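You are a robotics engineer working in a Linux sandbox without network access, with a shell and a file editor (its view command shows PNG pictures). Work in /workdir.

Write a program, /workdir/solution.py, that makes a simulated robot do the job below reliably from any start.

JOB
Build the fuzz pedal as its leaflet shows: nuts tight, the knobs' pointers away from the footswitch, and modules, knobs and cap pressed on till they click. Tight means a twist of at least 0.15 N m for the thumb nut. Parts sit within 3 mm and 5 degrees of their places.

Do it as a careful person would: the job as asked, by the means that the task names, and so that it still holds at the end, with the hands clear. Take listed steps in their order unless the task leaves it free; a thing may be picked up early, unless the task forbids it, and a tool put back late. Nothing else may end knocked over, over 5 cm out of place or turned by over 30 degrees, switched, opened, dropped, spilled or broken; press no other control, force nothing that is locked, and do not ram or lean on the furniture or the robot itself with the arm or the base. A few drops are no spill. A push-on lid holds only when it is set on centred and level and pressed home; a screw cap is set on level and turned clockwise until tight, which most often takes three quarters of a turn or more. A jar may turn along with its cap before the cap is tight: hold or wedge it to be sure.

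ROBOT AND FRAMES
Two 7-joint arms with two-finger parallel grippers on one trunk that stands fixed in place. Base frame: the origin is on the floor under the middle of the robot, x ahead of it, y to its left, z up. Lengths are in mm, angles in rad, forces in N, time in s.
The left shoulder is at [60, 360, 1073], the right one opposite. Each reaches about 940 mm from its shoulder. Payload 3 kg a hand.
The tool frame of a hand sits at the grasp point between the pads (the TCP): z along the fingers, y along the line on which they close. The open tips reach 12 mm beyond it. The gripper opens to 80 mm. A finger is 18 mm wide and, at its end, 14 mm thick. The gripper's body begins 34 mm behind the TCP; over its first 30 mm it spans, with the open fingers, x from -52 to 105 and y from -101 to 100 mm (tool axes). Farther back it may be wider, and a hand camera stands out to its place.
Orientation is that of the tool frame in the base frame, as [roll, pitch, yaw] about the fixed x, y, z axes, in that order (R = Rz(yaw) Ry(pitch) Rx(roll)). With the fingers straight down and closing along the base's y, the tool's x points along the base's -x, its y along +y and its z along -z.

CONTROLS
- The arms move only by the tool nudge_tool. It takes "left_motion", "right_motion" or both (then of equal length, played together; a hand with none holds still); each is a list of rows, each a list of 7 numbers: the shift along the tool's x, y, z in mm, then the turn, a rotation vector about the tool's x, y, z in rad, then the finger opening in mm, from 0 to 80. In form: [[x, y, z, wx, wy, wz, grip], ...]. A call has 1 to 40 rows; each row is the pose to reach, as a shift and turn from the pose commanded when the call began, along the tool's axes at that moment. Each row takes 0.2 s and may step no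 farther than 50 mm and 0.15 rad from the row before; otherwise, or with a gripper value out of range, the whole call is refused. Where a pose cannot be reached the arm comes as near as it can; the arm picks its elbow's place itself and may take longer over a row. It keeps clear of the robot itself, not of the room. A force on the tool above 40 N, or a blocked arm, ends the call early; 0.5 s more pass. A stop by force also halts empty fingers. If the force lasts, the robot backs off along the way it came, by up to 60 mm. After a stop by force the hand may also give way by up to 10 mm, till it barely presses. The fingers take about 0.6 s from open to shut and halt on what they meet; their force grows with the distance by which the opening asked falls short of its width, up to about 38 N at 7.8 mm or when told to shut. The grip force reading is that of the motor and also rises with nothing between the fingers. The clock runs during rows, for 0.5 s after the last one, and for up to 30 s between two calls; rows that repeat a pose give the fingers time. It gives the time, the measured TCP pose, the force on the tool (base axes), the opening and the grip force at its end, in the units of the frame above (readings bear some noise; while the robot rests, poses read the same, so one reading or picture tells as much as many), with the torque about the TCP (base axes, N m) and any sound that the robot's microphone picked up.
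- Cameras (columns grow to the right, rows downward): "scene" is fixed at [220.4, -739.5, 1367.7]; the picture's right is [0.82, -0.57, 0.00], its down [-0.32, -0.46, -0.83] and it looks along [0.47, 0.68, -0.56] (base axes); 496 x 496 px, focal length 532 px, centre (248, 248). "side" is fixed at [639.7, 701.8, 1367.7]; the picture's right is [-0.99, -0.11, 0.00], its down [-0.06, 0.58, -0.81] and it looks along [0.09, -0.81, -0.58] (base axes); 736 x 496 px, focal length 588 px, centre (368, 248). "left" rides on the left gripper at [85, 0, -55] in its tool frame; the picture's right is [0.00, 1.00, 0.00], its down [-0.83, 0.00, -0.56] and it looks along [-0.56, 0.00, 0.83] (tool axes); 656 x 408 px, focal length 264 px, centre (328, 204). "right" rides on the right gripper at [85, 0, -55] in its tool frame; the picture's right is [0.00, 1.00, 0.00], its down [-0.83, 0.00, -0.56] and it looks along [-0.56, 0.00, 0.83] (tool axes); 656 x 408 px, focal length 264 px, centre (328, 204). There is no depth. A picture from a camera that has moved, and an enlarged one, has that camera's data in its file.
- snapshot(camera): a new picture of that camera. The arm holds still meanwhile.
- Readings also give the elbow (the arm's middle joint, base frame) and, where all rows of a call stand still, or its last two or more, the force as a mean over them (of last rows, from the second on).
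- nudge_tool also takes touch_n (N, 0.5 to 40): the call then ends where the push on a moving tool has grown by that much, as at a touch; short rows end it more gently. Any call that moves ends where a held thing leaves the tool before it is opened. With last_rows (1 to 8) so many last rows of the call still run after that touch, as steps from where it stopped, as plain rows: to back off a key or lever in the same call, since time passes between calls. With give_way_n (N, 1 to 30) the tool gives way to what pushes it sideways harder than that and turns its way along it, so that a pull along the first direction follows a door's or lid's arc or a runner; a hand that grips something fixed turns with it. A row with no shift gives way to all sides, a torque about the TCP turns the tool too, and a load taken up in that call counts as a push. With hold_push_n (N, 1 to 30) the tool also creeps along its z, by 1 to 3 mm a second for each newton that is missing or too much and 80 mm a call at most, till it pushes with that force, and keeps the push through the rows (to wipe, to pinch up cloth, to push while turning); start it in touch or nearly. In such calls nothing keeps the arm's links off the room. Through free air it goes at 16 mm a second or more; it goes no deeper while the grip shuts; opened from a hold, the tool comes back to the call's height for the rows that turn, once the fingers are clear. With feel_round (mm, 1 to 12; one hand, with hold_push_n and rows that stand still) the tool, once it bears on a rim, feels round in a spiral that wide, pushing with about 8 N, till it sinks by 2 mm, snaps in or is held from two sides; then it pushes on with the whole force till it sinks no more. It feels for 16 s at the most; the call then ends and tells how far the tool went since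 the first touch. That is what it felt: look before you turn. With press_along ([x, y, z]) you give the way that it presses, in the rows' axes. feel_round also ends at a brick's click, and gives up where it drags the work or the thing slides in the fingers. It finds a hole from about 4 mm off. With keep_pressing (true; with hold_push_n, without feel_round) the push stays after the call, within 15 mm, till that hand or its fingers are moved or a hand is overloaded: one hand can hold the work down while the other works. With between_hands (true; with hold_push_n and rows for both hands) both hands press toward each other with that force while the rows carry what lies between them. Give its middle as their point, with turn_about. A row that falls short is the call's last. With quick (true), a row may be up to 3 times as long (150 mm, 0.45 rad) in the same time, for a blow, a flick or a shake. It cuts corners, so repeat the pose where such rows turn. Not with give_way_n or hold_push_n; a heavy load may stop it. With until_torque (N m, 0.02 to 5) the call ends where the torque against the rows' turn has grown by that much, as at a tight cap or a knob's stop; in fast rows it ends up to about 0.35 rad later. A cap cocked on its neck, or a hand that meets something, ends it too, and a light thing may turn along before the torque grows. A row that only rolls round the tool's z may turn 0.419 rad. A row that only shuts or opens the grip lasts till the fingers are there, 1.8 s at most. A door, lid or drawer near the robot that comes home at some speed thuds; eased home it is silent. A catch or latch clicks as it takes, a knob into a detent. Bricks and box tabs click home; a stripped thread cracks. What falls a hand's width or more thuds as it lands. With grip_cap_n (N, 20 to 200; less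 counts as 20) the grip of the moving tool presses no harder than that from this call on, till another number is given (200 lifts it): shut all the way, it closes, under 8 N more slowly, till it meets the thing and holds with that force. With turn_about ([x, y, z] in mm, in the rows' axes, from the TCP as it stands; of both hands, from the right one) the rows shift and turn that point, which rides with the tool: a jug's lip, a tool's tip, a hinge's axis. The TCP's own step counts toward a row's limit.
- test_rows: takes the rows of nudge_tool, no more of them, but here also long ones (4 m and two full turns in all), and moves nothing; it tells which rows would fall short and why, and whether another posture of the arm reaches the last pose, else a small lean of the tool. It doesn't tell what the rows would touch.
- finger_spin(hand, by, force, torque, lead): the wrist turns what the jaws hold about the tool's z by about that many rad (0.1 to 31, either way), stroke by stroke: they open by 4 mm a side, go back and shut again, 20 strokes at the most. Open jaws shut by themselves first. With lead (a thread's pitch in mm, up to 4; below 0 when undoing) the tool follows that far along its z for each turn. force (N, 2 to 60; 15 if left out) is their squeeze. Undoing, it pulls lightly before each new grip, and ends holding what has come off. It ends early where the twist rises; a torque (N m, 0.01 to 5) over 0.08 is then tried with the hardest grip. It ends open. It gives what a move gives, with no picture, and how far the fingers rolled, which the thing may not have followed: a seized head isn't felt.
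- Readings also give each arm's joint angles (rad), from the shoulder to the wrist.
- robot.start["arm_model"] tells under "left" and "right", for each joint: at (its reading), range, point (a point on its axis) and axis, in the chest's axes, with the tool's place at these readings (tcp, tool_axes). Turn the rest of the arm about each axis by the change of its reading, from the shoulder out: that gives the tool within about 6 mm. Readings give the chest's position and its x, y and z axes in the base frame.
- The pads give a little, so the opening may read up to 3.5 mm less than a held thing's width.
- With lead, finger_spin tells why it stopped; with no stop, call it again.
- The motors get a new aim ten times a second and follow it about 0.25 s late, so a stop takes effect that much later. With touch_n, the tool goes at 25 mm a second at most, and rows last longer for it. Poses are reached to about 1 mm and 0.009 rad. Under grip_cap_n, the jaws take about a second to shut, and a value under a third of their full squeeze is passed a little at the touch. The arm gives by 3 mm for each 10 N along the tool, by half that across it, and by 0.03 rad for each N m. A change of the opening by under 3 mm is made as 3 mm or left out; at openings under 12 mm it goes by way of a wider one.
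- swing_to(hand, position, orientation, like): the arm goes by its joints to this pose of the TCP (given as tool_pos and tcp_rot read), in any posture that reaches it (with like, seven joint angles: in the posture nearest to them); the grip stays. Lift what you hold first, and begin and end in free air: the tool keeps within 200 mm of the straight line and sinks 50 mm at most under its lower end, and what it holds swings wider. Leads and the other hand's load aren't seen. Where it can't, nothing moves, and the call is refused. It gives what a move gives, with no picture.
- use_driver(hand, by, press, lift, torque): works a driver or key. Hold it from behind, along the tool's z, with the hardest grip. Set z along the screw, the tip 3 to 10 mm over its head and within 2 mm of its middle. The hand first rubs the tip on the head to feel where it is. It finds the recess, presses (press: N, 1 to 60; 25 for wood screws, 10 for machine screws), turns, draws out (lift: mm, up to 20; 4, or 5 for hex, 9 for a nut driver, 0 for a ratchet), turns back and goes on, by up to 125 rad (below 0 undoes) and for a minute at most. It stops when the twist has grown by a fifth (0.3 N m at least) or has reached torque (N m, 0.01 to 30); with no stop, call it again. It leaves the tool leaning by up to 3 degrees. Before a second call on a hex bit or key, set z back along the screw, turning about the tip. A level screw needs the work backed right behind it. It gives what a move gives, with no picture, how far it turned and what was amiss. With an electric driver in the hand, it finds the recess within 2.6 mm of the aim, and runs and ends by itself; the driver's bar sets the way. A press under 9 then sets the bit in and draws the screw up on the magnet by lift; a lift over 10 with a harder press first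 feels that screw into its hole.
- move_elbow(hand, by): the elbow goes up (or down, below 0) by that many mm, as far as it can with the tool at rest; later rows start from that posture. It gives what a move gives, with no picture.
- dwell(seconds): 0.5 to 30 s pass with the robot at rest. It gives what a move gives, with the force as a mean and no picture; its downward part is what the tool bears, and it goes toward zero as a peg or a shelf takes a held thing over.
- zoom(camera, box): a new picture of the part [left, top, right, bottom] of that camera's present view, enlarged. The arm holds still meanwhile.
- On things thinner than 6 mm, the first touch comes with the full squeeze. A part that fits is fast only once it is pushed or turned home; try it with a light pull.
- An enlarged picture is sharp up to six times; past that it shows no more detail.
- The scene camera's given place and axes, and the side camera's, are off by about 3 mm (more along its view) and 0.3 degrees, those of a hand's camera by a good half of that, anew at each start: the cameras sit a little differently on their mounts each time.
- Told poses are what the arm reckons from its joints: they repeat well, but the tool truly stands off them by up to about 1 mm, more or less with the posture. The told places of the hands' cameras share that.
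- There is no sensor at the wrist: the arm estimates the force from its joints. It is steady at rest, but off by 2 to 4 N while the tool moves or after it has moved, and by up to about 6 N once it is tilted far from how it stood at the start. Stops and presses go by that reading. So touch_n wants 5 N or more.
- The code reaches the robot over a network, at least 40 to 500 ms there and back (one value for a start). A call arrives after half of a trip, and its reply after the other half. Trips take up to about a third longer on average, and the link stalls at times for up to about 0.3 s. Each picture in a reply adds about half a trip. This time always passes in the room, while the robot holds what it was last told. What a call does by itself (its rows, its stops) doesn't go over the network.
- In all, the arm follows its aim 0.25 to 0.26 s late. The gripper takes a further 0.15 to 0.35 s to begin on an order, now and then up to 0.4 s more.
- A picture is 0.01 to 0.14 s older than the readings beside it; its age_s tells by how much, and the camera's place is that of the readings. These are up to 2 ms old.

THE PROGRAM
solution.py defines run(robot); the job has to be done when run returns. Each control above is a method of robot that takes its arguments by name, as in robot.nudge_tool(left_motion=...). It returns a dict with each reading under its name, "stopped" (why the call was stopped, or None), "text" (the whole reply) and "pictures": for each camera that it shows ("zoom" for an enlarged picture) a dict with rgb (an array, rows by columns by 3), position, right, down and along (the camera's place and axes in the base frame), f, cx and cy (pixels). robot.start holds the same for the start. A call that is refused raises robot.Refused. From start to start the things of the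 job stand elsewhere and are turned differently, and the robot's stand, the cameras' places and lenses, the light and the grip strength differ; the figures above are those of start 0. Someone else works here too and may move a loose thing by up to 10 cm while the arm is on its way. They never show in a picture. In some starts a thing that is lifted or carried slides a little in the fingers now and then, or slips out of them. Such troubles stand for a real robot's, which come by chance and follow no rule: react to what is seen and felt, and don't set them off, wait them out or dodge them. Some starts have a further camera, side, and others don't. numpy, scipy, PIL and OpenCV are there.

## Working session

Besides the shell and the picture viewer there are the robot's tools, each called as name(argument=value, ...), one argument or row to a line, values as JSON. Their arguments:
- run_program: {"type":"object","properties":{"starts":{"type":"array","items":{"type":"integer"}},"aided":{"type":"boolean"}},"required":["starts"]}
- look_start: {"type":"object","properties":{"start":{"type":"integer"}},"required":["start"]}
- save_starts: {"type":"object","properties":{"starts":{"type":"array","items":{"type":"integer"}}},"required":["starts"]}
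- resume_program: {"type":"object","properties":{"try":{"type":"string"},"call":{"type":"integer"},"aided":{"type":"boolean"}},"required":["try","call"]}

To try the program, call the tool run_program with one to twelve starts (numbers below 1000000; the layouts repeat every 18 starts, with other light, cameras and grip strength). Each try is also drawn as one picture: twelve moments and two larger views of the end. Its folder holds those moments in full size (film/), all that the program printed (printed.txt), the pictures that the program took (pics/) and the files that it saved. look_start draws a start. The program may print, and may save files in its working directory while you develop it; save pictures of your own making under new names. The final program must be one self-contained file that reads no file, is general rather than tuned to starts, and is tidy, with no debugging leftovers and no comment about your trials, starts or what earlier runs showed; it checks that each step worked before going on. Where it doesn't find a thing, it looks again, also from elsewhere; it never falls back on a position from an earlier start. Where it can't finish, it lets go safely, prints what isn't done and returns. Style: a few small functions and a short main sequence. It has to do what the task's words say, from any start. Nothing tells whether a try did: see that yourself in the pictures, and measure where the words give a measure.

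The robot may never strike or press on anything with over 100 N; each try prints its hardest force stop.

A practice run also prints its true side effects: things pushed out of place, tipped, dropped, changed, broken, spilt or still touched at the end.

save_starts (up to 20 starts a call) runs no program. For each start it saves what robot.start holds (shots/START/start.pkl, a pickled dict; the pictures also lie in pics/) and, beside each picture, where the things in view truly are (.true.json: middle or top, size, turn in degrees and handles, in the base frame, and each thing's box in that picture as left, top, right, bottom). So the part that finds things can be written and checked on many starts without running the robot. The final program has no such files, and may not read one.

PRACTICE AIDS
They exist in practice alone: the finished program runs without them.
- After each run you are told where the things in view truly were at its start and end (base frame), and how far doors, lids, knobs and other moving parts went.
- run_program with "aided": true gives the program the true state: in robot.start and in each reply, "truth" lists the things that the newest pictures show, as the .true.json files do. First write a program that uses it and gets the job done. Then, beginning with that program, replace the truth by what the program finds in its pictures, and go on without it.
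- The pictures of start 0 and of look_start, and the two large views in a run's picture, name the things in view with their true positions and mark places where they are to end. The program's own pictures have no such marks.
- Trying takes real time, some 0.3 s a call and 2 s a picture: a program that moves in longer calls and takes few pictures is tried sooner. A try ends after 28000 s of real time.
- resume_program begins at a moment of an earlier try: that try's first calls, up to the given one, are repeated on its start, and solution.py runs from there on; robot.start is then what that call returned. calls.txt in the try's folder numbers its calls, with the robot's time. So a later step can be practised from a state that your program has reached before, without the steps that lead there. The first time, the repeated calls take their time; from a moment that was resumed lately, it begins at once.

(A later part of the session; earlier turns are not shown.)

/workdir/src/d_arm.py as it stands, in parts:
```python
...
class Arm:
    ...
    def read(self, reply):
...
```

```bash
cd /workdir && cat src/e_find.py src/f_plan.py
```

```text
# ---------------------------------------------------------------- finding things

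TABLE = 745.0
PEDAL_SPREAD = [2, 2, 0.12, 0.0007, 0.0007, 0.02]


def mat_grey(view):
    """The colour of the mat, which is the least red of the large things in the middle of the table."""
    points = np.array([(x, y, TABLE) for x in range(590, 920, 10) for y in range(-250, 250, 10)])
    columns, rows = view.project(points[view.shows(points)]).astype(int).T
    colours = cv2.blur(view.rgb, (5, 5))[rows, columns].astype(float)
    warmth = colours[:, 0] / (colours[:, 2] + 1)
    return colours[np.abs(warmth - np.percentile(warmth, 35)) < 0.15].mean(axis=0)


def find_mat(views):
    cells = np.stack(np.meshgrid(np.arange(500, 1000, 2), np.arange(-640, 640, 2), TABLE), axis=-1)[:, :, 0]
    votes = sum(cv2.remap(view.colours(0.6)["grey"] - np.float32(0.25), view.project(cells).astype(np.float32),
                          None, cv2.INTER_NEAREST) for view in views)
    sums = cv2.blur(votes, (173, 368), borderType=cv2.BORDER_CONSTANT)
    guess = level(cells[np.unravel_index(sums.argmax(), sums.shape)])
    pose, _ = fit(SHAPES["mat"], guess, views, [20, 20, 10, 0.002, 0.002, 0.03], reach=8)
    return Part("mat", level(pose[:3, 3], yaw_of(pose)))


def colour_spots(kind, view, known, height, count, atop):
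    """The places in a view where a part's colour is densest.

    The known parts are left out or, to find what lies atop them, only their solids that could pass for it."""
    shape, grain = SHAPES[kind], (view.eye[2] - height) / view.f
    mask, size = view.colours(grain)[MAIN_COLOUR[kind]].astype(np.float32), int(shape.radius / grain)
    for part in known:
        for solid in part.shape.bodies:
            if not atop or solid.colour in (None, MAIN_COLOUR[kind]):
                outline = cv2.convexHull(view.project(apply(part.pose, solid.corners)).astype(np.int32))
                cv2.fillConvexPoly(mask, outline, 0)
                cv2.polylines(mask, [outline], True, 0, int((2 if atop else 6) / grain))
    density, spots = cv2.blur(cv2.blur(mask, (size, size)), (size, size)), []
    while len(spots) < count and density.max() > 0.12:
        pixel = np.array(np.unravel_index(density.argmax(), density.shape))[::-1]
        cv2.circle(density, pixel, int(1.3 * size), 0, -1)
        place = view.ground(pixel, height + shape.middle[2])
        if 555 < place[0] < 980 and abs(place[1]) < 570 and view.shows(place[None])[0]:
            spots.append(place)
    return spots


def bore_merit(kind, pose, view):
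    """Positive where a bore that faces the camera is seen, negative where it is missing."""
    if kind not in BORES or len(view.contours(BORES[kind], pose)[0]) < 8:
        return 0
    _, match = fit(BORES[kind], pose, [view], [0.3] * 3 + [0.01] * 3, 0.8)
    return min(match - 0.4, 0.2) * min(1.5, 3 * abs(unit(view.eye - pose[:3, 3]) @ pose[:3, 2]))


def oddness(kind, pose):
    """How unlikely it is that a part lies so: all but the modules mostly stand upright."""
    return 0 if kind in SOCKETS else 0.3 * np.sin(lean_of(pose)) + 0.1 * (lean_of(pose) > 2)


def locate(kind, view, middle, span, relief, expected=None):
    """Looks for a part that rests on the relief within span of a point; gives a rating, the match and its pose.

    A small part is sought more thoroughly where it is expected in a certain pose."""
    def add(guesses, uneven):
        for rating, pose in guesses:
            pose, match = fit(shape, pose, [view], spread_on(uneven), max(2.0, shape.radius / 20))
            rating += bore_merit(kind, pose, view) if thorough else -oddness(kind, pose)
            hidden = max(0, 0.7 - view.shows(apply(pose, shape.filling)).mean())
            options.append((rating + match - uneven * 3 / shape.radius - 2 * hidden, match, pose))

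    def best():
        return max(options, key=lambda option: option[0])

    shape, options = SHAPES[kind], []
    small = shape.radius < 30
    thorough = small and expected is not None
    ground = np.median(relief.under(middle + shape.filling - shape.middle))
    place = view.ground(view.project(middle), ground + shape.middle[2]) - shape.middle[2] * UP
    search = Search(shape, view, place + shape.middle[2] * UP, span)
    flats = search.leaders((resting(shape, rest, place) for rest in RESTS[kind]), 16 if small else 3)
    add(flats, False)
    if expected is not None:
        add([search.rate(expected)], is_uneven(shape, expected, relief))
    for rating, pose in flats[:3]:
        if best()[1] < 0.78 and is_uneven(shape, pose, relief):
            propped = search.prop(pose, relief)
            add([propped, search.climb(*propped), search.climb(rating, pose)], True)
    if thorough and best()[1] < (0.85 if is_uneven(shape, best()[2], relief) else 0.6):
        add(search.leaders((resting(shape, turn, place) for turn in spun(LEANS, *RESTS[kind])), 8), True)
    return best()


def track(part, view):
    """The pose of a large part that may have been moved by a hand's width."""
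    _, pose = Search(part.shape, view, part.middle, 110).best(turned(part.pose, yaw * UP) for yaw in np.arange(-0.6, 0.61, 0.03))
    return fit(part.shape, sweep(part.shape, pose, view, [12, 4]), [view], PEDAL_SPREAD)[0]


def refind(part, view, spread, axes=np.eye(3)):
    """The exact pose of a part that may have slid along the first two axes or turned about the third."""
    pose, match = fit(part.shape, part.pose, [view], spread, 1.5, axes)
    for spans, enough in (([4], 0.9), ([min(24, 0.6 * part.shape.radius), 4], 0.52)):
        if match < enough:
            other, rival = fit(part.shape, sweep(part.shape, part.pose, view, spans, axes), [view], spread, 1.0, axes)
            pose, match = (other, rival) if rival > match + 0.08 else (pose, match)
    required(match > 0.4, f"the {part.kind} is not seen where it should be")
    return pose


def is_uneven(shape, pose, relief):
    return np.ptp(relief.under(apply(pose, shape.filling), 9)) > 1


def spread_on(uneven):
    return [4, 4, 4, 0.1, 0.1, 0.2] if uneven else [4, 4, 1, 0.007, 0.007, 0.2]


def find_parts(kind, count, views, mat, known, misses=()):
    """The likeliest parts of a kind in the views, other than the known ones, each with its rating.

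    Places where a closer look has missed such a part count for less."""
    shape, relief, options, found = SHAPES[kind], Relief(mat, known), [], []
    for atop, view in product({False, any(part.mounted for part in known)}, views):
        for spot in colour_spots(kind, view, known, mat.pose[2, 3], count + (1 if shape.radius > 20 else 4), atop):
            if spot[1] * np.sign(view.eye[1]) > -120 and (not atop or relief.under(spot, 12) > mat.pose[2, 3] + 1):
                rating, _, pose = locate(kind, view, spot, max(10, 0.45 * shape.radius), relief)
                missed = sum(miss.kind == kind and np.linalg.norm((miss.pose - pose)[:3, 3]) < 20 for miss in misses)
                options.append((rating - 0.3 * missed - 0.2 * atop, pose))
    for rating, pose in sorted(options, key=lambda option: -option[0]):
        part = Part(kind, pose)
        if all(np.linalg.norm(part.middle - other.middle) > 1.3 * shape.radius for _, other in found):
            found.append((rating, part))
    return found


# ---------------------------------------------------------------- planning

Grasp = namedtuple("Grasp", "pose width cost tilt")
Plan = namedtuple("Plan", "cost arm grasp goal final", defaults=[False])


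def cheapest(plans):
    return min(plans, key=lambda plan: plan.cost, default=None)


def grips(point, angles, width, bites, most=-1, cost=0.0):
    """Ways to close on a point of a part, at angles to its x axis or (None) along its z axis.

    The fingertips pass the point by one of the bites; most is the tilt for which the pedal leaves room."""
    hands = [frame(point, (np.pi / 2, 0, 0)) if angle is None else hand_pose(point, np.radians(angle - 90))
             for angle in angles]
    return [(hand @ half, width, bites, most, cost + 0.1 * (most < 0)) for hand in hands for half in spins(2)]


ALL_ROUND = range(0, 180, 15)
MODULE_GRIPS = [grip for angle, width, most in ((90, 16, 0), (0, 12.1, -1), (None, 19, -1))
                for grip in grips((0, 0, 9.5), [angle], width, (1.5, 0, -1.5, -3), most)]
GRIPS = {"case": grips((-58.4, 0, 33), [0], 3.2, (6,), 0.3) + grips((-58.4, -32, 33), [0], 3.2, (6,), 0.3, 0.4),
         "battery": grips((-1, 0, 13), [90], 26.4, (2,), 0) + grips((0, 0, 13), [0], 48, (5,))
         + grips((-16, 0, 13), [90], 26.4, (3, 0), cost=0.5) + grips((13, 0, 13), [90], 26.4, (3, 0), cost=0.5),
         "board": grips((*SWITCH, 15), [90], 18, (2,), 0.15) + grips((*SWITCH, 32), ALL_ROUND[::2], 12, (5,))
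         + [grip for shaft in SHAFTS for grip in grips((*shaft, 29), ALL_ROUND[::2], 7.7, (7,))],
         "red": MODULE_GRIPS, "yellow": MODULE_GRIPS,
         "lid": grips((2, 0, 14), [0], 10, (7, 4), 0.3) + grips((2, 0, 14), [90], 40, (7, 4), 0.3, 0.1),
         "nut": grips((0, 0, 8.5), ALL_ROUND[::2], 24.2, (2.5, 1), 0) + grips((0, 0, 6), ALL_ROUND[::2], 24.2, (2, 1), cost=0.2),
         "knob": grips((0, 0, 8.25), ALL_ROUND, 18.8, (4, 0.5, -2), 0) + grips((0, 0, 8.25), [None], 16.5, (3, 0)),
         "cap": grips((0, 0, 6.6), ALL_ROUND, 24.1, (3, -0.5), 0)}
TILTS = (0, 0.15, -0.15, 0.3, -0.3, 0.42, -0.42, 0.55, -0.55)
STEEPEST = 0.85
# The lean from which a part rights itself when let go.
SAFE_LEAN = dict.fromkeys(["battery", "red", "yellow", "nut", "cap"], 0.31) | {"knob": 0.45}


def grasps(part, direct):
    """Poses of the hand on a part, in the part's frame."""
    for square, width, bites, most, cost in GRIPS[part.kind]:
        sides = [side for side in (square @ quarter for quarter in QUARTERS) if (part.pose @ side)[2, 2] < -0.4]
        for side, tilt, (rank, bite) in product(sides, TILTS, enumerate(bites)):
            if abs(tilt) <= most or not direct:
                pose = side @ frame(turn=(0, tilt, 0)) @ frame((0, 0, bite - TIP))
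                if not PALM.nears(apply(inverse(pose), part.shape.corners), 3):
                    yield Grasp(pose, width, cost + 0.15 * rank + 0.5 * abs(tilt), tilt)


def has_room(hand, gap, relief, margin=2):
    return (relief.clearance(apply(hand, finger_points(gap)), margin) > 0.45 * margin
            and relief.clearance(apply(hand, PALM.filling), 3 * margin) > 3)


def opening_for(part, grasp):
    return grasp.width + (PLAY / 2 if part.wedged else PLAY)


def picks(bench, part, relief, direct=False):
    """The ways to take a part up from where it lies."""
    pose = relief.settle(part)
    for grasp, arm in product(grasps(part, direct), bench.arms):
        hand = pose @ grasp.pose
        effort = arm.effort(hand)
        if effort < 1.2 and has_room(hand, opening_for(part, grasp), relief, 0 if part.wedged else 2):
            change = 0.1 * min(angle_between(arm.pose, hand), 1) if arm is bench.active else 0.15
            tight = not has_room(hand, grasp.width + (PLAY if part.wedged else 16), relief)
            yield Plan(effort + grasp.cost + change + 0.3 * tight, arm, grasp, None)


def plan_direct(bench, part, seat):
    """The best way to bring a part to a pose with a single grasp, if there is one."""
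    found, relief = [], bench.relief(part)
    for plan, twin in product(picks(bench, part, relief, True), part.twins):
        hand = seat @ twin @ plan.grasp.pose
        effort = plan.arm.effort(hand)
        if effort < 0.8 and relief.clearance(apply(hand, PALM.filling), 6) > 2:
            swing = abs(plan.arm.wrist_turn(hand) - plan.arm.wrist_turn(part.pose @ plan.grasp.pose))
            found.append(plan._replace(cost=plan.cost + effort + 0.03 * swing, goal=seat @ twin, final=True))
    return cheapest(found)


def toppled(grasp):
    """The turn of a part that is tipped onto its next side, with the hand's camera going over the top."""
    return inverse(grasp.pose @ frame(turn=(0, np.pi / 2 - grasp.tilt, 0)))


def stand_ups(bench, part, relief):
    """The picks after which a part can be stood upright, or laid on its side if it is upside down.

    Each has the part's new turn as its goal."""
    for plan in picks(bench, part, relief):
        for goal in [toppled(plan.grasp)] if part.inverted else part.ends:
            hand = goal @ plan.grasp.pose
            lean = np.linalg.norm(tilt_of(hand)) - STEEPEST
            if lean < SAFE_LEAN.get(part.kind, 0) and (lean < -0.2 or hand[2, 0] > 0):
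                yield plan._replace(cost=plan.cost + 3 * max(0, lean), goal=goal)


def is_ready(bench, part, relief):
    """Whether a part can be taken just as it has to be held over each of its places in the pedal."""
    plans = [plan for plan in picks(bench, part, relief, True) if plan.cost < 0.6]
    return all(any(plan.arm.effort(seat.pose @ twin @ plan.grasp.pose) < 0.7 for plan, twin in product(plans, part.twins))
               for seat in bench.reserved if seat.kind == part.kind)


def can_stand_up(bench, part, relief):
    return any(stand_ups(bench, part, relief))


def free_spots(bench, part, arm, relief):
    """Places on the bare mat with room for a part and the fingers round it, the handiest first."""
    grid = np.stack(np.meshgrid(np.arange(-150, 151, 15), np.arange(-345, 346, 15), 0), axis=-1).reshape(-1, 3)
    spots = apply(bench.mat.pose, grid)
    spots = spots[relief.under(spots, int(min(part.shape.radius + 16, 40))) < spots[:, 2] + 1]
    stretch = np.linalg.norm((spots - arm.shoulder)[:, :2], axis=1)
    return spots[np.argsort(np.linalg.norm(spots - part.middle, axis=1) + 3 * (stretch - 700).clip(0))]


def let_down(shape, pose, grasp):
    """A part as near to a resting pose as the hand can put it."""
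    tilt, ground = tilt_of(pose @ grasp), apply(pose, shape.corners)[:, 2].min()
    leaning = turned(pose, unit(tilt) * min(0, STEEPEST - np.linalg.norm(tilt)))
    return resting(shape, leaning, np.r_[apply(pose, shape.middle)[:2], ground])


def landings(bench, part, plan, relief, count):
    """The plan with its goal on each of the handiest free spots, in every turn that the hand can reach."""
    arm, grasp = plan.arm, plan.grasp.pose
    turn = arm.wrist_turn(part.pose @ grasp)
    for spot in free_spots(bench, part, arm, relief)[:count]:
        goals = [resting(part.shape, spin @ plan.goal, spot) for spin in spins(12)]
        for goal in sorted(goals, key=lambda goal: abs(arm.wrist_turn(goal @ grasp) - turn)):
            hand = let_down(part.shape, goal, grasp) @ grasp
            if (arm.effort(hand) < 1.2 and np.abs(relief.under(apply(goal, part.shape.filling), 6) - spot[2]).max() < 1
                    and has_room(hand, plan.grasp.width + PLAY, relief)):
                yield plan._replace(goal=goal)


def find_room(bench, part, plans, suits):
    """One of the plans with a free spot for its goal, where the part then lies so that it suits."""
    relief = bench.relief(part, also=bench.reserved)
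    for (count, stride), plan in product(((25, 1), (200, 11)), sorted(plans, key=lambda plan: plan.cost)[:6]):
        for landing in islice(landings(bench, part, plan, relief, count), 0, 30 * stride, stride):
            if suits(bench, part.at(landing.goal), relief):
                return landing
    return None


def plan_aside(bench, part):
    """The best way to put a part on a free spot: ready to be mounted or, failing that, ready to be stood up."""
    relief = bench.relief(part)
    shifts = (plan._replace(goal=squared(part.pose)) for plan in picks(bench, part, relief))
    return (find_room(bench, part, stand_ups(bench, part, relief), can_stand_up if part.inverted else is_ready)
            or find_room(bench, part, shifts, can_stand_up))


def finished_pedal(pose):
    parts = [Part(kind, pose @ level(place)) for kind, seat in SEATS.items() for place in seat.places]
    return [Part("case", pose), *parts]


def route_to(case, goal):
    """Copies of the case along its way to a goal."""
    turn = turn_of(inverse(case.pose) @ goal)
    return [Part("case", shifted(case.pose @ frame(turn=share * turn), share * (goal - case.pose)[:3, 3]))
            for share in np.linspace(0.1, 1, 7)]


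def in_the_way(bench, route):
    swept = Relief(bench.mat, route)
    return [part for part in bench.loose()
            if swept.under(apply(part.pose, part.shape.filling), 8).max() > bench.mat.pose[2, 3] + 20]


def plan_route(bench, goals):
    """The way of the case to that one of the goals for which there is the least to clear."""
    routes = [route_to(bench.first("case"), goal) for goal in goals]
    return min(routes, key=lambda route: sum(part.shape.radius + 20 for part in in_the_way(bench, route)))


def to_clear(bench, route):
    """The parts in the way of the case, and those that the pedal would hem in at its end."""
    pedal, parts = finished_pedal(route[-1].pose), in_the_way(bench, route)
    for part in bench.loose():
        if part not in parts and np.linalg.norm(part.middle - pedal[0].middle) < 200:
            relief = Relief(bench.mat, pedal + [other for other in bench.loose() if other is not part])
            if not any(plan.cost < 1.1 for plan in stand_ups(bench, part, relief)):
                parts.append(part)
    return parts
```

```bash
cd /workdir && cat src/g_bench.py src/h_job.py
```

```text
# ---------------------------------------------------------------- moving things

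class Bench:
    """The two arms and what is known of the things on the table."""

    def __init__(self, robot):
        self.arms, self.refused = [Arm(robot, "left"), Arm(robot, "right")], robot.Refused
        self.mat, self.parts, self.reserved, self.active = None, [], [], None
        self.known, self.misses, self.way_back, self.home, self.unchecked = False, [], None, None, None

    def first(self, kind):
        return required(next((part for part in self.parts if part.kind == kind), None), f"no {kind} is in sight")

    def loose(self):
        return [part for part in self.parts if not part.mounted]

    def pedal(self):
        return [part for part in self.parts if part.mounted]

    def outside(self):
        """The member by which the pedal is best seen."""
        return next((part for part in self.pedal() if part.kind == "lid"), self.first("case"))

    def relief(self, without=None, also=()):
        return Relief(self.mat, [part for part in [*self.parts, *also] if part is not without])

    def update(self, part, pose):
        """Notes a new pose of a part; the members of the pedal go together."""
        change = pose @ inverse(part.pose)
        for member in self.parts:
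            if member is part or member.mounted and part.mounted:
                member.pose = change @ member.pose

    def note_shut(self):
        """From now on the lid stands for the whole outside of the pedal."""
        self.first("lid").shape = SHAPES["shut case"]
        for member in self.pedal():
            member.covered = member.kind != "lid"

    def close_up(self, arm, part, margin, points=None):
        """A picture round a part or some points, with all other parts as things that may hide it."""
        view = arm.close_up(apply(part.pose, part.shape.corners) if points is None else points, margin)
        view.screens += [(other.shape, other.pose) for other in self.parts if other is not part and not other.covered]
        return view

    def overview(self, arm):
        """A sharp picture of the hand's half of the table from straight above."""
        arm.rise(900)
        arm.opening = 80.0
        arm.withdraw(hand_pose((640, 240 * arm.side, 1060), np.pi, (0, -0.6, 0)))
        if self.mat is None:
            arm.calibrate()
        whole = arm.picture()
        boxes = [(left, top, left + 246, top + 153) for top in (27, 180) for left in (82, 328)]
        tiles = [arm.picture(box) for box in boxes]
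        evened = [tile.rgb * (whole.rgb[top:bottom, left:right].mean(axis=(0, 1)) / tile.rgb.mean(axis=(0, 1)))
                  for tile, (left, top, right, bottom) in zip(tiles, boxes)]
        rgb = np.vstack([np.hstack(evened[:2]), np.hstack(evened[2:])]).clip(0, 255).astype(np.uint8)
        view = View(rgb, tiles[0].f, tiles[0].centre, whole.pose, arm.grey, whole.screens)
        arm.grey = view.grey = mat_grey(view)
        return view

    def survey(self):
        """Finds the pedal and all loose parts anew."""
        views = [self.overview(arm) for arm in sorted(self.arms, key=lambda arm: arm is not self.active)]
        self.active, self.mat = None, self.mat or find_mat(views)
        self.parts = self.pedal()
        if self.parts:
            pedal = self.outside()
            view = min(views, key=lambda view: abs(view.eye[1] - pedal.middle[1]))
            self.update(pedal, track(pedal, view))
        for kind in dict.fromkeys(KIT):
            missing = KIT.count(kind) - sum(part.kind == kind for part in self.parts)
            if missing:
                found = find_parts(kind, missing, views, self.mat, self.parts, self.misses)
                self.parts += [part for _, part in found[:missing]]
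        self.first("case").mounted = self.known = True

    def engage(self, arm):
        """Makes room for one arm by drawing the other back."""
        if arm is not self.active:
            next(other for other in self.arms if other is not arm).park()
            self.active = arm

    def travel(self, arm, goal):
        """Goes up, across and down to a pose, no higher than the things on the way call for."""
        self.engage(arm)
        points = [PALM.filling, finger_points(max(arm.opening, arm.gap))]
        points = np.vstack(points + ([apply(arm.hold, arm.held.shape.filling)] if arm.held else []))
        relief = self.relief(arm.held)
        needed = max(pose[2, 3] + 8 - relief.clearance(apply(pose, points), 8)
                     for pose in [arm.pose] + arm.path(arm.pose, goal, 10))
        arm.rise(needed)
        arm.go(shifted(goal, max(0, needed - goal[2, 3]) * UP))

    def see_pedal(self, arm, member=None, points=None):
        """Measures where the pedal stands, from the whole of it or from one member of it round some points."""
        seen = member or self.outside()
        view = self.close_up(arm, seen, 20, points)
        self.update(seen, refind(seen, view, PEDAL_SPREAD))
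        return view

    def look(self, arm, part):
        """Finds a part near where it was, from the hand's place or else from another side; gives the picture."""
        if part.mounted:
            return self.see_pedal(arm)
        for turn in (0, np.copysign(1.3, arm.wrist_turn(arm.pose))):
            if turn:
                self.travel(arm, arm.pose @ level((0, 0, 0), turn))
            view = self.close_up(arm, part, 12)
            rating, match, pose = locate(part.kind, view, part.middle, 12, self.relief(part), part.pose)
            if rating > 1.0 and match > 0.45:
                twins = spun([pose], *TWINS.get(part.kind, [UPRIGHT]))
                part.pose = min(twins, key=lambda twin: angle_between(twin, part.pose))
                return view
        self.misses.append(part)
        raise Trouble(f"the {part.kind} is not where it was")

    def approach(self, part, planner):
        """Brings a hand over a part and plans anew with what it sees there; gives the plan and the picture."""
        plan = required(planner() or cheapest(picks(self, part, Relief(self.mat, []))), f"the {part.kind} is out of reach")
        if plan.arm.elbow_drift > 0.9:
            plan.arm.park()
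        for _ in range(3):
            arm = plan.arm
            arm.opening = opening_for(part, plan.grasp)
            self.travel(arm, shifted(part.pose @ plan.grasp.pose, 65 * UP))
            view, plan = self.look(arm, part), planner()
            if not plan or plan.arm is arm and angle_between(arm.pose, part.pose @ plan.grasp.pose) < 0.5:
                break
        return plan, view

    def take(self, part, planner):
        """Grips a part; gives the plan that goes with the grip, or None where there is no way."""
        plan, high = self.approach(part, planner)
        if not plan:
            return None
        arm, grasp = plan.arm, plan.grasp
        arm.opening = opening_for(part, grasp)
        self.travel(arm, shifted(part.pose @ grasp.pose, 45 * UP))
        arm.go(shifted(part.pose @ grasp.pose, 20 * UP), 8, touch_n=10)
        spread = PEDAL_SPREAD if part.mounted else spread_on(is_uneven(part.shape, part.pose, self.relief(part)))
        pose, match = fit(part.shape, part.pose, [high, self.close_up(arm, part, 6)], spread, 1.5)
        required(match > 0.3, f"the {part.kind} is not where it was")
        self.update(part, pose)
        arm.go(shifted(part.pose @ grasp.pose, 12 * UP), 4, touch_n=8)
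        arm.go(part.pose @ grasp.pose, 3, touch_n=8)
        arm.grip(0)
        arm.clicked = False
        required(-4 < arm.gap - grasp.width < 2, f"the fingers missed the {part.kind}")
        if not part.mounted:
            arm.held, arm.hold, self.way_back = part, inverse(arm.pose) @ part.pose, plan._replace(goal=part.pose)
        return plan

    def put_down(self, plan):
        """Sets the held part down where the plan has its goal."""
        arm, part = plan.arm, plan.arm.held
        hand = let_down(part.shape, plan.goal, inverse(arm.hold)) @ inverse(arm.hold)
        self.travel(arm, shifted(hand, 12 * UP))
        arm.go(shifted(hand, 10 * UP))
        if arm.move(shifted(hand, 3 * UP), 3, touch_n=9):
            arm.move(shifted(hand, -3 * UP), 1, touch_n=7)
        arm.release()
        part.pose, part.wedged = plan.goal, False

    def move_aside(self, part):
        """Puts a part on a free spot, if there is a way; gives whether there was."""
        plan = plan_aside(self, part) and self.take(part, lambda: plan_aside(self, part))
        if plan:
            self.put_down(plan)
        return bool(plan)

    def let_go(self):
        """Puts back what is still held and opens the fingers."""
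        self.known, arm = False, self.active
        with suppress(Trouble, self.refused):
            if arm and arm.held:
                arm.grip(0)
                if arm.gap > 3 and not arm.held.mounted:
                    self.put_down(self.way_back)
        with suppress(Trouble, self.refused):
            if arm and not arm.opening:
                arm.release()


# ---------------------------------------------------------------- the job

def slide_pedal(bench, goal):
    """Slides the pedal over the mat till its case has the given pose."""
    case, member = bench.first("case"), bench.outside()
    goal = goal @ inverse(case.pose) @ member.pose
    plan = required(bench.take(member, lambda: plan_direct(bench, member, goal)), "no way to take hold of the pedal")
    bench.home = case.pose if bench.home is None else bench.home
    plan.arm.go(shifted(goal, (member.pose - goal)[2, 3] * UP) @ plan.grasp.pose, 6, touch_n=25)
    bench.update(member, goal)
    plan.arm.release(rise=55)
    bench.see_pedal(plan.arm)


def shift_pedal(bench, goals):
    """Clears a way and slides the pedal to one of the goals."""
    route = plan_route(bench, goals)
    bench.reserved = route + finished_pedal(route[-1].pose)
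    for part in to_clear(bench, route):
        bench.move_aside(part)
    slide_pedal(bench, route[-1].pose)


def draw_pedal_near(bench):
    """Brings the pedal to where both hands reach all of it from above, unless it stands there."""
    place = bench.first("case").pose[:3, 3]
    goals = [level((x, y, place[2])) for x in (690, 675) for y in (0, 12, -12, 24, -24)]
    if min(np.linalg.norm(goal[:3, 3] - place) for goal in goals) > 20:
        shift_pedal(bench, goals)
    bench.reserved = finished_pedal(bench.first("case").pose)


def set_free(bench, part):
    """Moves away what hems a part in, a loose thing or the pedal; failing that, the fingers do with less room."""
    case = bench.first("case")
    beside = bench.relief(part).under(part.middle) < case.pose[2, 3] + 4
    if any(picks(bench, part, Relief(bench.mat, bench.pedal()))):
        gaps = {other: np.linalg.norm(other.middle - part.middle) - other.shape.radius for other in bench.loose()}
        bench.reserved.append(Part("case", level(part.middle)))
        if any(bench.move_aside(other) for other in sorted(gaps, key=gaps.get) if other is not part and gaps[other] < 70):
            return
    elif beside and any(picks(bench, part, Relief(bench.mat, []))):
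        away = 60 * unit((case.middle - part.middle) * (1, 1, 0))
        shift_pedal(bench, [shifted(case.pose, apply(frame(turn=turn * UP), away)) for turn in (0, 0.5, -0.5)])
        return
    required(not part.wedged, f"no way to take the {part.kind}")
    part.wedged = True


def fetch(bench, kind, place):
    """Takes up a part for a place in the pedal, after standing it up or moving it into the open if need be."""
    def direct(part):
        return plan_direct(bench, part, bench.first("case").pose @ level(place))

    parts = required([part for part in bench.loose() if part.kind == kind], f"no {kind} is in sight")
    part = min(parts, key=lambda part: getattr(direct(part), "cost", np.inf))
    for _ in range(6):
        draw_pedal_near(bench)
        plan = bench.take(part, lambda: direct(part) or plan_aside(bench, part))
        if not plan:
            set_free(bench, part)
        elif plan.final:
            return part, plan
        else:
            bench.put_down(plan)
    raise Trouble(f"the {kind} cannot be taken as it has to be held")


def insert(bench, arm, seat):
    """Lowers the held part into a seat, which is its pose in the pedal, till it bears there."""
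    part, case = arm.held, bench.first("case")
    owner, _, entry, bears, _ = SEATS[part.kind]

    def hand(height):
        return shifted(case.pose @ seat @ inverse(arm.hold), height * UP)

    def is_in():
        return arm.pose[2, 3] < hand(bears + 2.5)[2, 3]

    high = max(entry + 14, 50 - apply(seat, part.shape.corners)[:, 2].min())
    arm.see_held()
    for width in (2.5, 4, 4, 5.5):
        bench.travel(arm, hand(high))
        arm.see_held()
        bench.see_pedal(arm)
        arm.go(hand(high), 8)
        arm.go(hand(entry + 9), 4, touch_n=8)
        arm.see_held()
        bench.see_pedal(arm, bench.first(owner), apply(case.pose @ seat, 1.2 * part.shape.corners))
        if arm.move(hand(entry + 2), 2, touch_n=8):
            arm.move(hand(-3), 0.7, touch_n=6)
        if not is_in():
            arm.feel(width)
        if is_in():
            return
    raise Trouble(f"the {part.kind} does not go into its place")


def turn_over(bench, part, plan):
    """Lays down a module that proved to be upside down, noting which end belongs up."""
    part.twins = [twin for twin in MODULE_TWINS if twin[2, 2] * part.pose[2, 2] < 0]
    plan.arm.rise(plan.arm.pose[2, 3] + 12)
    plan.arm.see_held()
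    landing = find_room(bench, part, [plan._replace(goal=toppled(plan.grasp))], can_stand_up)
    bench.put_down(required(landing, f"no room to turn the {part.kind} over"))


def tighten(bench, arm):
    """Runs the held nut down its stud till it lies on the lid and resists a slow twist too."""
    arm.held.mounted = True
    for _ in range(18):
        if arm.screw(min(4.8, arm.roll_range[1] - 0.8 - arm.roll), 0.4) and arm.screw(0.7, 0.05):
            with suppress(Trouble):
                arm.see_held()
            if arm.held.pose[2, 3] < bench.first("lid").pose[2, 3] + 5:
                return
    raise Stuck("a nut does not get tight")


def put_in(bench, kind, place):
    """Puts a part in its place in the pedal and makes it fast; gives the part and how it was held."""
    fixing = SEATS[kind].fixing
    for _ in range(3):
        part, plan = fetch(bench, kind, place)
        arm, seat = plan.arm, inverse(bench.first("case").pose) @ plan.goal
        insert(bench, arm, seat)
        if fixing == "thread":
            tighten(bench, arm)
        if fixing != "snap" or arm.press(PUSHES[:2] if len(part.ends) > 1 else PUSHES):
            arm.release(4, rise=45)
            part.pose, part.mounted = bench.first("case").pose @ seat, True
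            return part, plan
        required(kind in SOCKETS, f"the {kind} does not click")
        turn_over(bench, part, plan)
    raise Trouble(f"the {kind} does not click")


def seen_in_place(bench, part, plan, height=45):
    """The pose in which a mounted part is seen from above."""
    bench.travel(plan.arm, shifted(part.pose @ plan.grasp.pose, height * UP))
    bench.see_pedal(plan.arm, None if part.kind == "knob" else bench.first("case"))
    return refind(part, bench.close_up(plan.arm, part, 8), [2, 2, 2, 0.03, 0.03, 0.08])


def aim(bench, knob, plan):
    """Twists a knob on its shaft till it is seen to point away from the footswitch."""
    for _ in range(4):
        seen = seen_in_place(bench, knob, plan)
        twist = yaw_of(knob.pose @ inverse(seen))
        if abs(twist) < 0.03:
            return
        plan.arm.go(turned(knob.pose @ plan.grasp.pose, -twist * UP), 4, touch_n=8)
        plan.arm.grip(0)
        plan.arm.go(turned(plan.arm.pose, twist * UP))
        plan.arm.release(4, rise=45)
    required(abs(twist) < 0.07, "a knob does not point the right way")


def check_seat(bench, part, plan):
    """Makes sure that a part that is only laid in sits in its place."""
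    for height in (45, 80):
        with suppress(Trouble):
            seen = part.at(seen_in_place(bench, part, plan, height))
            if np.linalg.norm(seen.middle - part.middle) < 2.8 and angle_between(seen.pose, part.pose) < 0.06:
                return
    part.mounted, bench.unchecked = False, None
    raise Trouble(f"the {part.kind} does not sit in its place")


def mount(bench, kind, place):
    """Mounts a part and looks it over; after trouble in the looking, only that is done again."""
    bench.unchecked = bench.unchecked or put_in(bench, kind, place)
    if kind == "knob":
        aim(bench, *bench.unchecked)
    elif not SEATS[kind].fixing:
        check_seat(bench, *bench.unchecked)
    if kind == "lid":
        bench.note_shut()
    bench.unchecked = None


def attempt(bench, step, *details):
    """Does a step. After trouble it lets go, looks over the whole table again and starts the step anew."""
    for left in reversed(range(6)):
        try:
            if not bench.known:
                bench.survey()
            return step(bench, *details)
        except (Trouble, bench.refused) as trouble:
            if not left:
                raise Stuck(trouble) from trouble
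            bench.let_go()


def run(robot):
    bench = Bench(robot)
    to_mount = [(kind, place) for kind, seat in SEATS.items() for place in seat.places]
    try:
        attempt(bench, draw_pedal_near)
        while to_mount:
            attempt(bench, mount, *to_mount[0])
            to_mount.pop(0)
        attempt(bench, slide_pedal, bench.home)
    except Stuck as reason:
        bench.let_go()
        print(f"Stopped: {reason}. Not done:", ", ".join(kind for kind, _ in to_mount) or "putting the pedal back")
    for arm in bench.arms:
        with suppress(Trouble, bench.refused):
            arm.park()
```

```bash
cd /workdir && awk 'length>120{print FILENAME":"FNR": "length}' src/*.py; cat /tmp/ed.py; cat t_loc.py; cat hooks.py; cat lib.py; cat t_rsurvey.py
```

```text
src/b_parts.py:61: 126
src/e_find.py:98: 129
src/f_plan.py:32: 129
src/f_plan.py:105: 122
src/g_bench.py:123: 123
src/h_job.py:42: 122
def sub(f,a,b):
    p='/workdir/src/'+f; s=open(p).read(); assert s.count(a)==1,(f,a,s.count(a)); open(p,'w').write(s.replace(a,b))
exec(open('/workdir/t_fits.py').read())
from PIL import Image
from multiprocessing import Pool
if os.environ.get('X'): exec(open(os.environ['X']).read())
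def overlay(view,shape,pose,k=1.0):
    im=cv2.resize(view.rgb,None,fx=k,fy=k,interpolation=cv2.INTER_CUBIC)
    _,px,n,sharp=view.contours(shape,pose,4/view.scale(apply(pose,shape.middle)))
    for p,s in zip(px,sharp): cv2.circle(im,tuple(int(round(x)) for x in ((p+0.5)*k-0.5)*16),12,(0,255,255) if s else (255,0,255),-1,cv2.LINE_AA,4)
    return im
def view_at(o):
    j=o['cam']; cam=frame(j['position'],Rotation.from_matrix(np.transpose([j[n] for n in('right','down','along')])).as_rotvec())
    v=View(np.array(Image.open(o['png']).convert('RGB')),j['f'],(j['cx']-.5,j['cy']-.5),cam,None)
    v.grey=next(records(o['run']))['grey'] if os.path.exists(f"runs/{o['run']}/fits.pkl") else mat_grey(v)
    v.screens=[(FINGER,cam@inverse(MOUNT)@p) for p in finger_poses({'board':20,'lid':16}.get(o['kind'],28))]
    return v
def true_of(o):
    sh=SHAPES[o['kind']]
    if o['lean']<45: return apply(level(o['origin'],np.radians(o['yaw'])),sh.middle)-o['T']
    return o['origin']+sh.middle[2]*np.array([np.cos(np.radians(o['yaw'])),np.sin(np.radians(o['yaw'])),0])-o['T']
def one(o):
    cv2.setNumThreads(1); v=view_at(o); sh=SHAPES[o['kind']]; t0=time.time()
    true=true_of(o); rel=Relief(Part('mat',o['mat']),[])
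    g=true+np.random.default_rng(o['call']+int(os.environ.get('SEED',0))).uniform(-3,3,3); r,m,p=locate(o['kind'],v,g,12,rel,level(g-sh.middle,1))
    Image.fromarray(overlay(v,sh,p)).save(f"v/loc/{o['kind']}_{o['run'][:3]}_{o['run'][-2:]}_{o['call']}.jpg")
    return o['run'],o['call'],o['kind'],f"was {o['m']} r {r:.2f} m {m:.2f} lean {np.degrees(lean_of(p)):.1f}/{o['tilt']} dyaw {np.degrees(wrapped(yaw_of(p)-np.radians(o['tyaw']))):.0f}",(apply(p,sh.middle)-true).round(1),m,abs(np.degrees(lean_of(p))-o['tilt']),time.time()-t0,o['tilt']
if __name__=='__main__':
    os.makedirs('v/loc',exist_ok=True)
    L=[o for o in pickle.load(open('v/looks.pkl','rb')) if o['tilt']!=180 and not o['run'].startswith('036') and o['kind'] in sys.argv[1].split(',')]
    out=Pool(2).map(one,L); print(len(out),'mean m',np.mean([o[5] for o in out]).round(3),'dt',np.mean([o[7] for o in out]).round(1))
    for o in out:
        if o[5]<.65 or o[6]>3 or np.abs(o[4]).max()>3.5 or o[8]>45 and len(sys.argv)>2: print(*o[:5])
# development only: logging, overlays, checkpoints
import os,traceback
from PIL import Image
np.set_printoptions(precision=2, suppress=True, linewidth=200)
CALLS=[0]; MADE=[0]; LIMIT=[int(open("/workdir/limit.txt").read())]; NOW=[0.0]; PIC=[0]; LAST={}; T0=time.time(); TAG=[str(os.getpid())+'-'+str(int(T0)%100000)]
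class Spy:
    def __init__(s,r): s.r=r; s.start=r.start; s.Refused=r.Refused
    def __getattr__(s,n):
        f=getattr(s.r,n)
        def g(**k):
            CALLS[0]+=1; MADE[0]+=1
            if MADE[0]>LIMIT[0]: raise SystemExit('call limit')
            try: out=f(**k)
            except s.Refused as e: say('REFUSED',e); raise
            NOW[0]=out.get('time_s',NOW[0]); LAST['r']=out
            if out.get('truth'): LAST['t']=out['truth']
            return out
        return g
def ptxt(p): return f'{p[:3,3]} yaw {np.degrees(yaw_of(p)):.1f} lean {np.degrees(lean_of(p)):.1f}'
def extra(text): return ' | '.join(l for l in text.split('\n') if l and not l.startswith(('time_s','left_','right_','chest','stops so far','left joints allow','right joints allow'))).replace('the force on the tool changed by as much as was asked','TOUCH').replace("; the commanded pose now lies on the row's line, as far along as the tool got",'').replace('; the commanded pose is now the measured one','')[:300]
def say(*a): print(f'[{CALLS[0]} {NOW[0]:.0f}s]',*a,file=open('log.txt','a'))
def F(s): return np.array(LAST['r'][s.name+'_wrist_force'])
_play=Arm.play
def play(s,poses,**k):
    _play(s,poses,**k); g=poses[-1]
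    say('   ',s.name[0],len(poses),s.pose[:3,3],'e',s.pose[:3,3]-g[:3,3],(turn_of(s.pose@inverse(g))*1000).round(),'F',F(s),'g',round(s.opening,1),s.gap,k or '',extra(LAST['r'].get('text','')),'q',np.array(LAST['r'][s.name+'_joint angles']).round(1)[[0,1,2,4,5,6]] if len(poses)>8 and not k else '')
Arm.play=play
_screw=Arm.screw
def screw(s,a,st):
    q=s.roll; r=_screw(s,a,st); say('  screw',f'{a:.2f} {st} q {q:.2f}>{s.roll:.2f}',s.pose[:3,3],'F',F(s),'T',LAST['r'][s.name+'_ft_torque'][2],s.gap,extra(LAST['r'].get('text',''))); return r
Arm.screw=screw
_feel=Arm.feel
def feel(s,w):
    p=s.pose[:3,3]; _feel(s,w); say('  FEEL',w,s.pose[:3,3]-p,'F',F(s),extra(LAST['r'].get('text','')))
Arm.feel=feel
def sname(shape): return next(n for n,x in SHAPES.items() if x is shape) if shape is not FINGER else 'FINGER'
def dump(what,part,view,args):
    pickle.dump(dict(what=what,call=CALLS[0],kind=part.kind,shape=sname(part.shape),pose=part.pose,args=args,jpg=cv2.imencode('.jpg',view.rgb,[1,96])[1],f=view.f,centre=view.centre,cam=view.pose,grey=view.grey,screens=[(sname(a),b) for a,b in view.screens],truth=LAST['r'].get('truth')),open('fits.pkl','ab'))
_best_fit=best_fit
def best_fit(*a):
    INNER[0]+=1
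    try: return _best_fit(*a)
    finally: INNER[0]-=1
def overlay(view,shape,pose,k=1.0):
    im=cv2.resize(view.rgb,None,fx=k,fy=k,interpolation=cv2.INTER_CUBIC)
    _,px,n,sharp=view.contours(shape,pose,4/view.scale(apply(pose,shape.middle)))
    for p,s in zip(px,sharp): cv2.circle(im,tuple(int(round(x)) for x in ((p+0.5)*k-0.5)*16),12,(0,255,255) if s else (255,0,255),-1,cv2.LINE_AA,4)
    return im
KINDS={'nine volt battery':'battery','circuit board':'board','pedal lid':'lid','red clipping module':'red','yellow clipping module':'yellow','thumb nut':'nut','pedal knob':'knob','footswitch cap':'cap','pedal board':'mat','pedal case':'case'}
def versus(name,shape,out):
    mid=apply(out,shape.middle); ts=[t for t in LAST['r'].get('truth') or [] if KINDS.get(t['name'])==name.replace('shut case','lid')]
    if not ts: return ''
    t=min(ts,key=lambda t:np.linalg.norm(mid-t['centre'])); return f"| T {np.round(mid-t['centre'],1)} yaw {(t['yaw']+270)%360-180:.0f} tilt {t['tilt']}"
_fit=fit; INNER=[0]; MATCH={}
def note(what,shape,pose,view,out,m):
    if view.rgb.shape[1]<=656:
        name=next((n for n,s in SHAPES.items() if s is shape),'fingers'); PIC[0]+=1; os.makedirs('o',exist_ok=True)
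        Image.fromarray(overlay(view,shape,out)).save(f'o/{CALLS[0]:04d}_{name}.jpg',quality=85)
        say(' ',what,name,m,ptxt(out),'d',apply(out,shape.middle)-apply(pose,shape.middle),np.degrees(turn_of(out@inverse(pose))).round(1),versus(name,shape,out))
def fit(shape,pose,views,*a,**k):
    out,m=_fit(shape,pose,views,*a,**k); MATCH[out.tobytes()]=m
    if not INNER[0] and isinstance(shape,Shape): note('fit',shape,pose,views[-1],out,f'm {m:.2f}')
    return out,m
_refind=refind
def refind(part,view,*a):
    INNER[0]+=1; MATCH.clear(); dump('refind',part,view,a)
    try: out=_refind(part,view,*a)
    except Trouble: note('REFIND FAILED',part.shape,part.pose,view,part.pose,f'best {max(MATCH.values()):.2f}'); raise
    finally: INNER[0]-=1
    note('refind',part.shape,part.pose,view,out,f'm {MATCH[out.tobytes()]:.2f}/{len(MATCH)}'); return out
_locate=locate
def locate(kind,view,middle,span,relief,expected=None):
    INNER[0]+=1; MATCH.clear(); r,m,out=_locate(kind,view,middle,span,relief,expected); INNER[0]-=1
    if expected is not None: dump('look',Part(kind,expected),view,(cv2.imencode('.png',((relief.heights-700)*20).clip(0,60000).astype(np.uint16))[1],out))
    note('locate',SHAPES[kind],shifted(out,middle-apply(out,SHAPES[kind].middle)),view,out,f'r {r:.2f} m {m:.2f} z {out[:3,2].round(1)}'); return r,m,out
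_survey=Bench.survey
def survey(s,*a,**k):
    _survey(s,*a,**k); say('SURVEY mat',ptxt(s.mat.pose))
    for p in s.parts: say('  ',p.kind,p.middle,f'yaw {np.degrees(yaw_of(p.pose)):.1f} lean {np.degrees(lean_of(p.pose)):.1f}',p.mounted or '')
Bench.survey=survey
_take=Bench.take
def take(s,part,planner):
    say('TAKE',part.kind,part.middle); p=_take(s,part,planner)
    if not p: say('NO WAY'); return p
    say('TOOK',p.arm.name,f'w {p.grasp.width} cost {p.cost:.2f} tilt {np.linalg.norm(tilt_of(p.arm.pose)):.2f}',p.final and 'final' or 'aside '+ptxt(p.goal)); return p
Bench.take=take
_let_go=Bench.let_go
def let_go(s):
    e=sys.exc_info()[1]; msg=f'TROUBLE {e} '+'>'.join(f.name for f in traceback.extract_tb(e.__traceback__) if f.filename!='<string>'); say(msg); print(CALLS[0],msg); _let_go(s)
Bench.let_go=let_go
_insert=insert
def insert(b,arm,seat):
    _insert(b,arm,seat); say('INSERTED',arm.held.kind,ptxt(inverse(b.first('case').pose@seat)@arm.held.pose))
_attempt=attempt
def attempt(b,step,*d):
    if b.known: checkpoint(b,step.__name__+(d[0] if d and isinstance(d[0],str) else ''))
    return _attempt(b,step,*d)
class Pk(pickle.Pickler):
    def persistent_id(s,o):
        if isinstance(o,Shape): return ('shape',next(n for n,x in SHAPES.items() if x is o))
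        if isinstance(o,Spy): return ('robot',)
        if isinstance(o,type) and o.__name__ in('Bench','Arm','Part','Plan','Grasp','Refused'): return ('class',o.__name__)
def checkpoint(b,tag):
    os.makedirs('/workdir/cp',exist_ok=True); Pk(open(f'/workdir/cp/{tag}_{CALLS[0]}_{NOW[0]:.1f}.pkl','wb')).dump((CALLS[0],b)); say('CHECKPOINT',tag,f'real {time.time()-T0:.0f}s')
def restore(robot):
    t=robot.start.get('time_s',0)
    if not t: return None
    here=np.array([robot.start[n+'_tool_pos'] for n in('left','right')])
    class Un(pickle.Unpickler):
        def persistent_load(s,i): return SHAPES[i[1]] if i[0]=='shape' else robot if i[0]=='robot' else robot.Refused if i[1]=='Refused' else globals()[i[1]]
    if os.path.exists('/workdir/force.txt'):
        n,b=Un(open(open('/workdir/force.txt').read().strip(),'rb')).load(); b.known=False; CALLS[0]=n
        for p in b.parts+b.reserved: p.wedged=False
        for a in b.arms: a.held=None; a.read(robot.start)
        return b
    for f in sorted([f for f in glob.glob('/workdir/cp/*.pkl') if -0.15<t-float(f.rsplit('_',1)[1][:-4])<6],key=os.path.getmtime)[::-1]:
        n,b=Un(open(f,'rb')).load()
        for p in b.parts+b.reserved: p.wedged=False
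        if np.abs(np.array([a.told[:3,3] for a in b.arms])-here).max()<1: CALLS[0]=n; NOW[0]=t; say('RESTORED',f); return b
_run=run
def run(robot):
    global Bench
    robot=Spy(robot); b=restore(robot)
    if b is None and robot.start.get('time_s',0):
        old=pickle.load(open('/workdir/shots/3/start.pkl','rb')); robot.start={**old,**robot.start,'pictures':old['pictures']}
    if b is not None:
        Bench=lambda r: b
        done=[p for p in b.parts if p.mounted]; base=inverse(b.first('case').pose); inner=attempt
        def skipping(b,step,*d):
            if step is draw_pedal_near and b.home is not None: return
            if step is mount and any(p.kind==d[0] and np.linalg.norm((base@p.pose)[:2,3]-d[1][:2])<5 for p in done): return
            return inner(b,step,*d)
        globals()['attempt']=skipping
    _run(robot); print(f'real {time.time()-T0:.0f}s')
if os.path.exists('/workdir/exp.py'): exec(open('/workdir/exp.py').read())
import glob,pickle,sys,time
for _f in sorted(glob.glob('/workdir/src/[a-h]_*.py')): exec(compile(open(_f).read(),_f,'exec'))
np.set_printoptions(precision=2, suppress=True, linewidth=170)
exec(open('/workdir/fitdev.py').read()); exec(open('/workdir/src/d_arm.py').read()); exec(open('/workdir/src/e_find.py').read())
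import time,os
def rviews(run):
    fs=sorted(glob.glob(f'/workdir/runs/{run}/pics/*.json')); fs=[f for f in fs if 'true' not in f and not os.path.basename(f).startswith('000')]; out=[]
    for i,f in enumerate(fs):
        if f.endswith(('left.json','right.json')) and len(out)<2:
            J=[json.load(open(g)) for g in fs[i:i+5]]; I=[np.array(Image.open(g[:-4]+'png').convert('RGB')) for g in fs[i:i+5]]
            boxes = [(left, top, left + 246, top + 153) for top in (27, 180) for left in (82, 328)]
            ev=[t*(I[0][b:d,a:c].mean((0,1))/t.mean((0,1))) for t,(a,b,c,d) in zip(I[1:],boxes)]
            rgb=np.vstack([np.hstack(ev[:2]),np.hstack(ev[2:])]).clip(0,255).astype(np.uint8); c=J[1]; c=c.get('camera_data',c); T=campose(c); hand=T@inverse(MOUNT)
            v=View(rgb,c['f'],(c['cx']-.5,c['cy']-.5),T,None,[(FINGER,hand@p) for p in finger_poses(80)]); v.grey=mat_grey(v); out.append(v)
    return out
if __name__=='__main__':
  for run in sys.argv[1:]:
    n=int(run.split('start')[1])%18; t0=time.time(); views=rviews(run); T=truth(n)
    mat=find_mat(views); known=[]; line=f'{run} L{n}'
    for kind in dict.fromkeys(KIT):
        k=KIT.count(kind); got=find_parts(kind,k,views,mat,known); line+=' '+kind[:3]
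        for r,p in got[:k]:
            known.append(p); mid=p.middle; ts=[t for t in T if t['kind']==kind]
            if kind in('knob','cap','nut'): line+=f' {r:.2f}'
            if not ts: continue
            t=min(ts,key=lambda t:np.linalg.norm(mid-t['centre'])); e=np.linalg.norm((mid-t['centre'])[:2]); dy=(np.degrees(yaw_of(p.pose))-t['yaw']-90+180)%360-180
            ln=np.degrees(lean_of(p.pose))
            if e>9 or abs(ln-t['tilt'])>15 or (kind in('case','lid','board','battery') and abs(dy)>10 and t['tilt']<45): line+=f" BAD(e{e:.0f} dy{dy:.0f} lean{ln:.0f}/{t['tilt']})"
        if len(got)<k: line+=' MISSING'
        line+=f' [{got[k][0]:.2f} {np.degrees(lean_of(got[k][1].pose)):.0f}]' if len(got)>k and kind in('knob','cap','nut') else ''
    print(line.replace('cas lid boa bat ','').replace('red yel ',''),f'{time.time()-t0:.0f}s',flush=True)
```

```bash
cd /workdir && cat src/[a-h]_*.py > /tmp/all.py && python - <<'E'
import ast,re,collections
s=open('/tmp/all.py').read()
t=ast.parse(s)
names=[]
for n in ast.walk(t):
    if isinstance(n,(ast.FunctionDef,ast.ClassDef)): names.append(n.name)
    if isinstance(n,(ast.Import,ast.ImportFrom)): names+= [a.asname or a.name for a in n.names]
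for n in t.body:
    if isinstance(n,ast.Assign):
        for x in ast.walk(n.targets[0]):
            if isinstance(x,ast.Name): names.append(x.id)
for n in ast.walk(t):
    if isinstance(n,ast.Attribute) and isinstance(n.ctx,ast.Store): names.append(n.attr)
for n in sorted(set(names)):
    c=len(re.findall(r'\b'+n+r'\b',s))
    if c<=2: print(n,c,end='; ')
print()
for n in ast.walk(t):
    if isinstance(n,ast.FunctionDef) and n.end_lineno-n.lineno>22: print(n.name,n.end_lineno-n.lineno)
E
```

```text
Bench 2; EASY_POSTURE 2; FINGER_CORNERS 2; FINGER_EDGES 2; FingerEdges 2; GRIPS 2; LEANS 2; PITCH 2; SAFE_LEAN 2; TIGHT 2; TILTS 2; aim 2; approach 2; best_fit 2; board_solids 2; bore_merit 2; calibrate 2; case_solids 2; check_seat 2; colour_spots 2; edge_offsets 2; feel 2; fetch 2; find_mat 2; find_parts 2; finger_solids 2; free_spots 2; grasps 2; insert 2; is_ready 2; islice 2; landings 2; linprog 2; mat_grey 2; mat_solids 2; ndimage 2; nears 2; note_shut 2; oddness 2; overview 2; plan_route 2; press 2; prop 2; put_in 2; re 2; route_to 2; run 1; set_free 2; settle 2; squared 2; support 2; survey 2; takewhile 2; tighten 2; to_clear 2; track 2; turn_over 2; window 2; 
fit 26
locate 30
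insert 27
```

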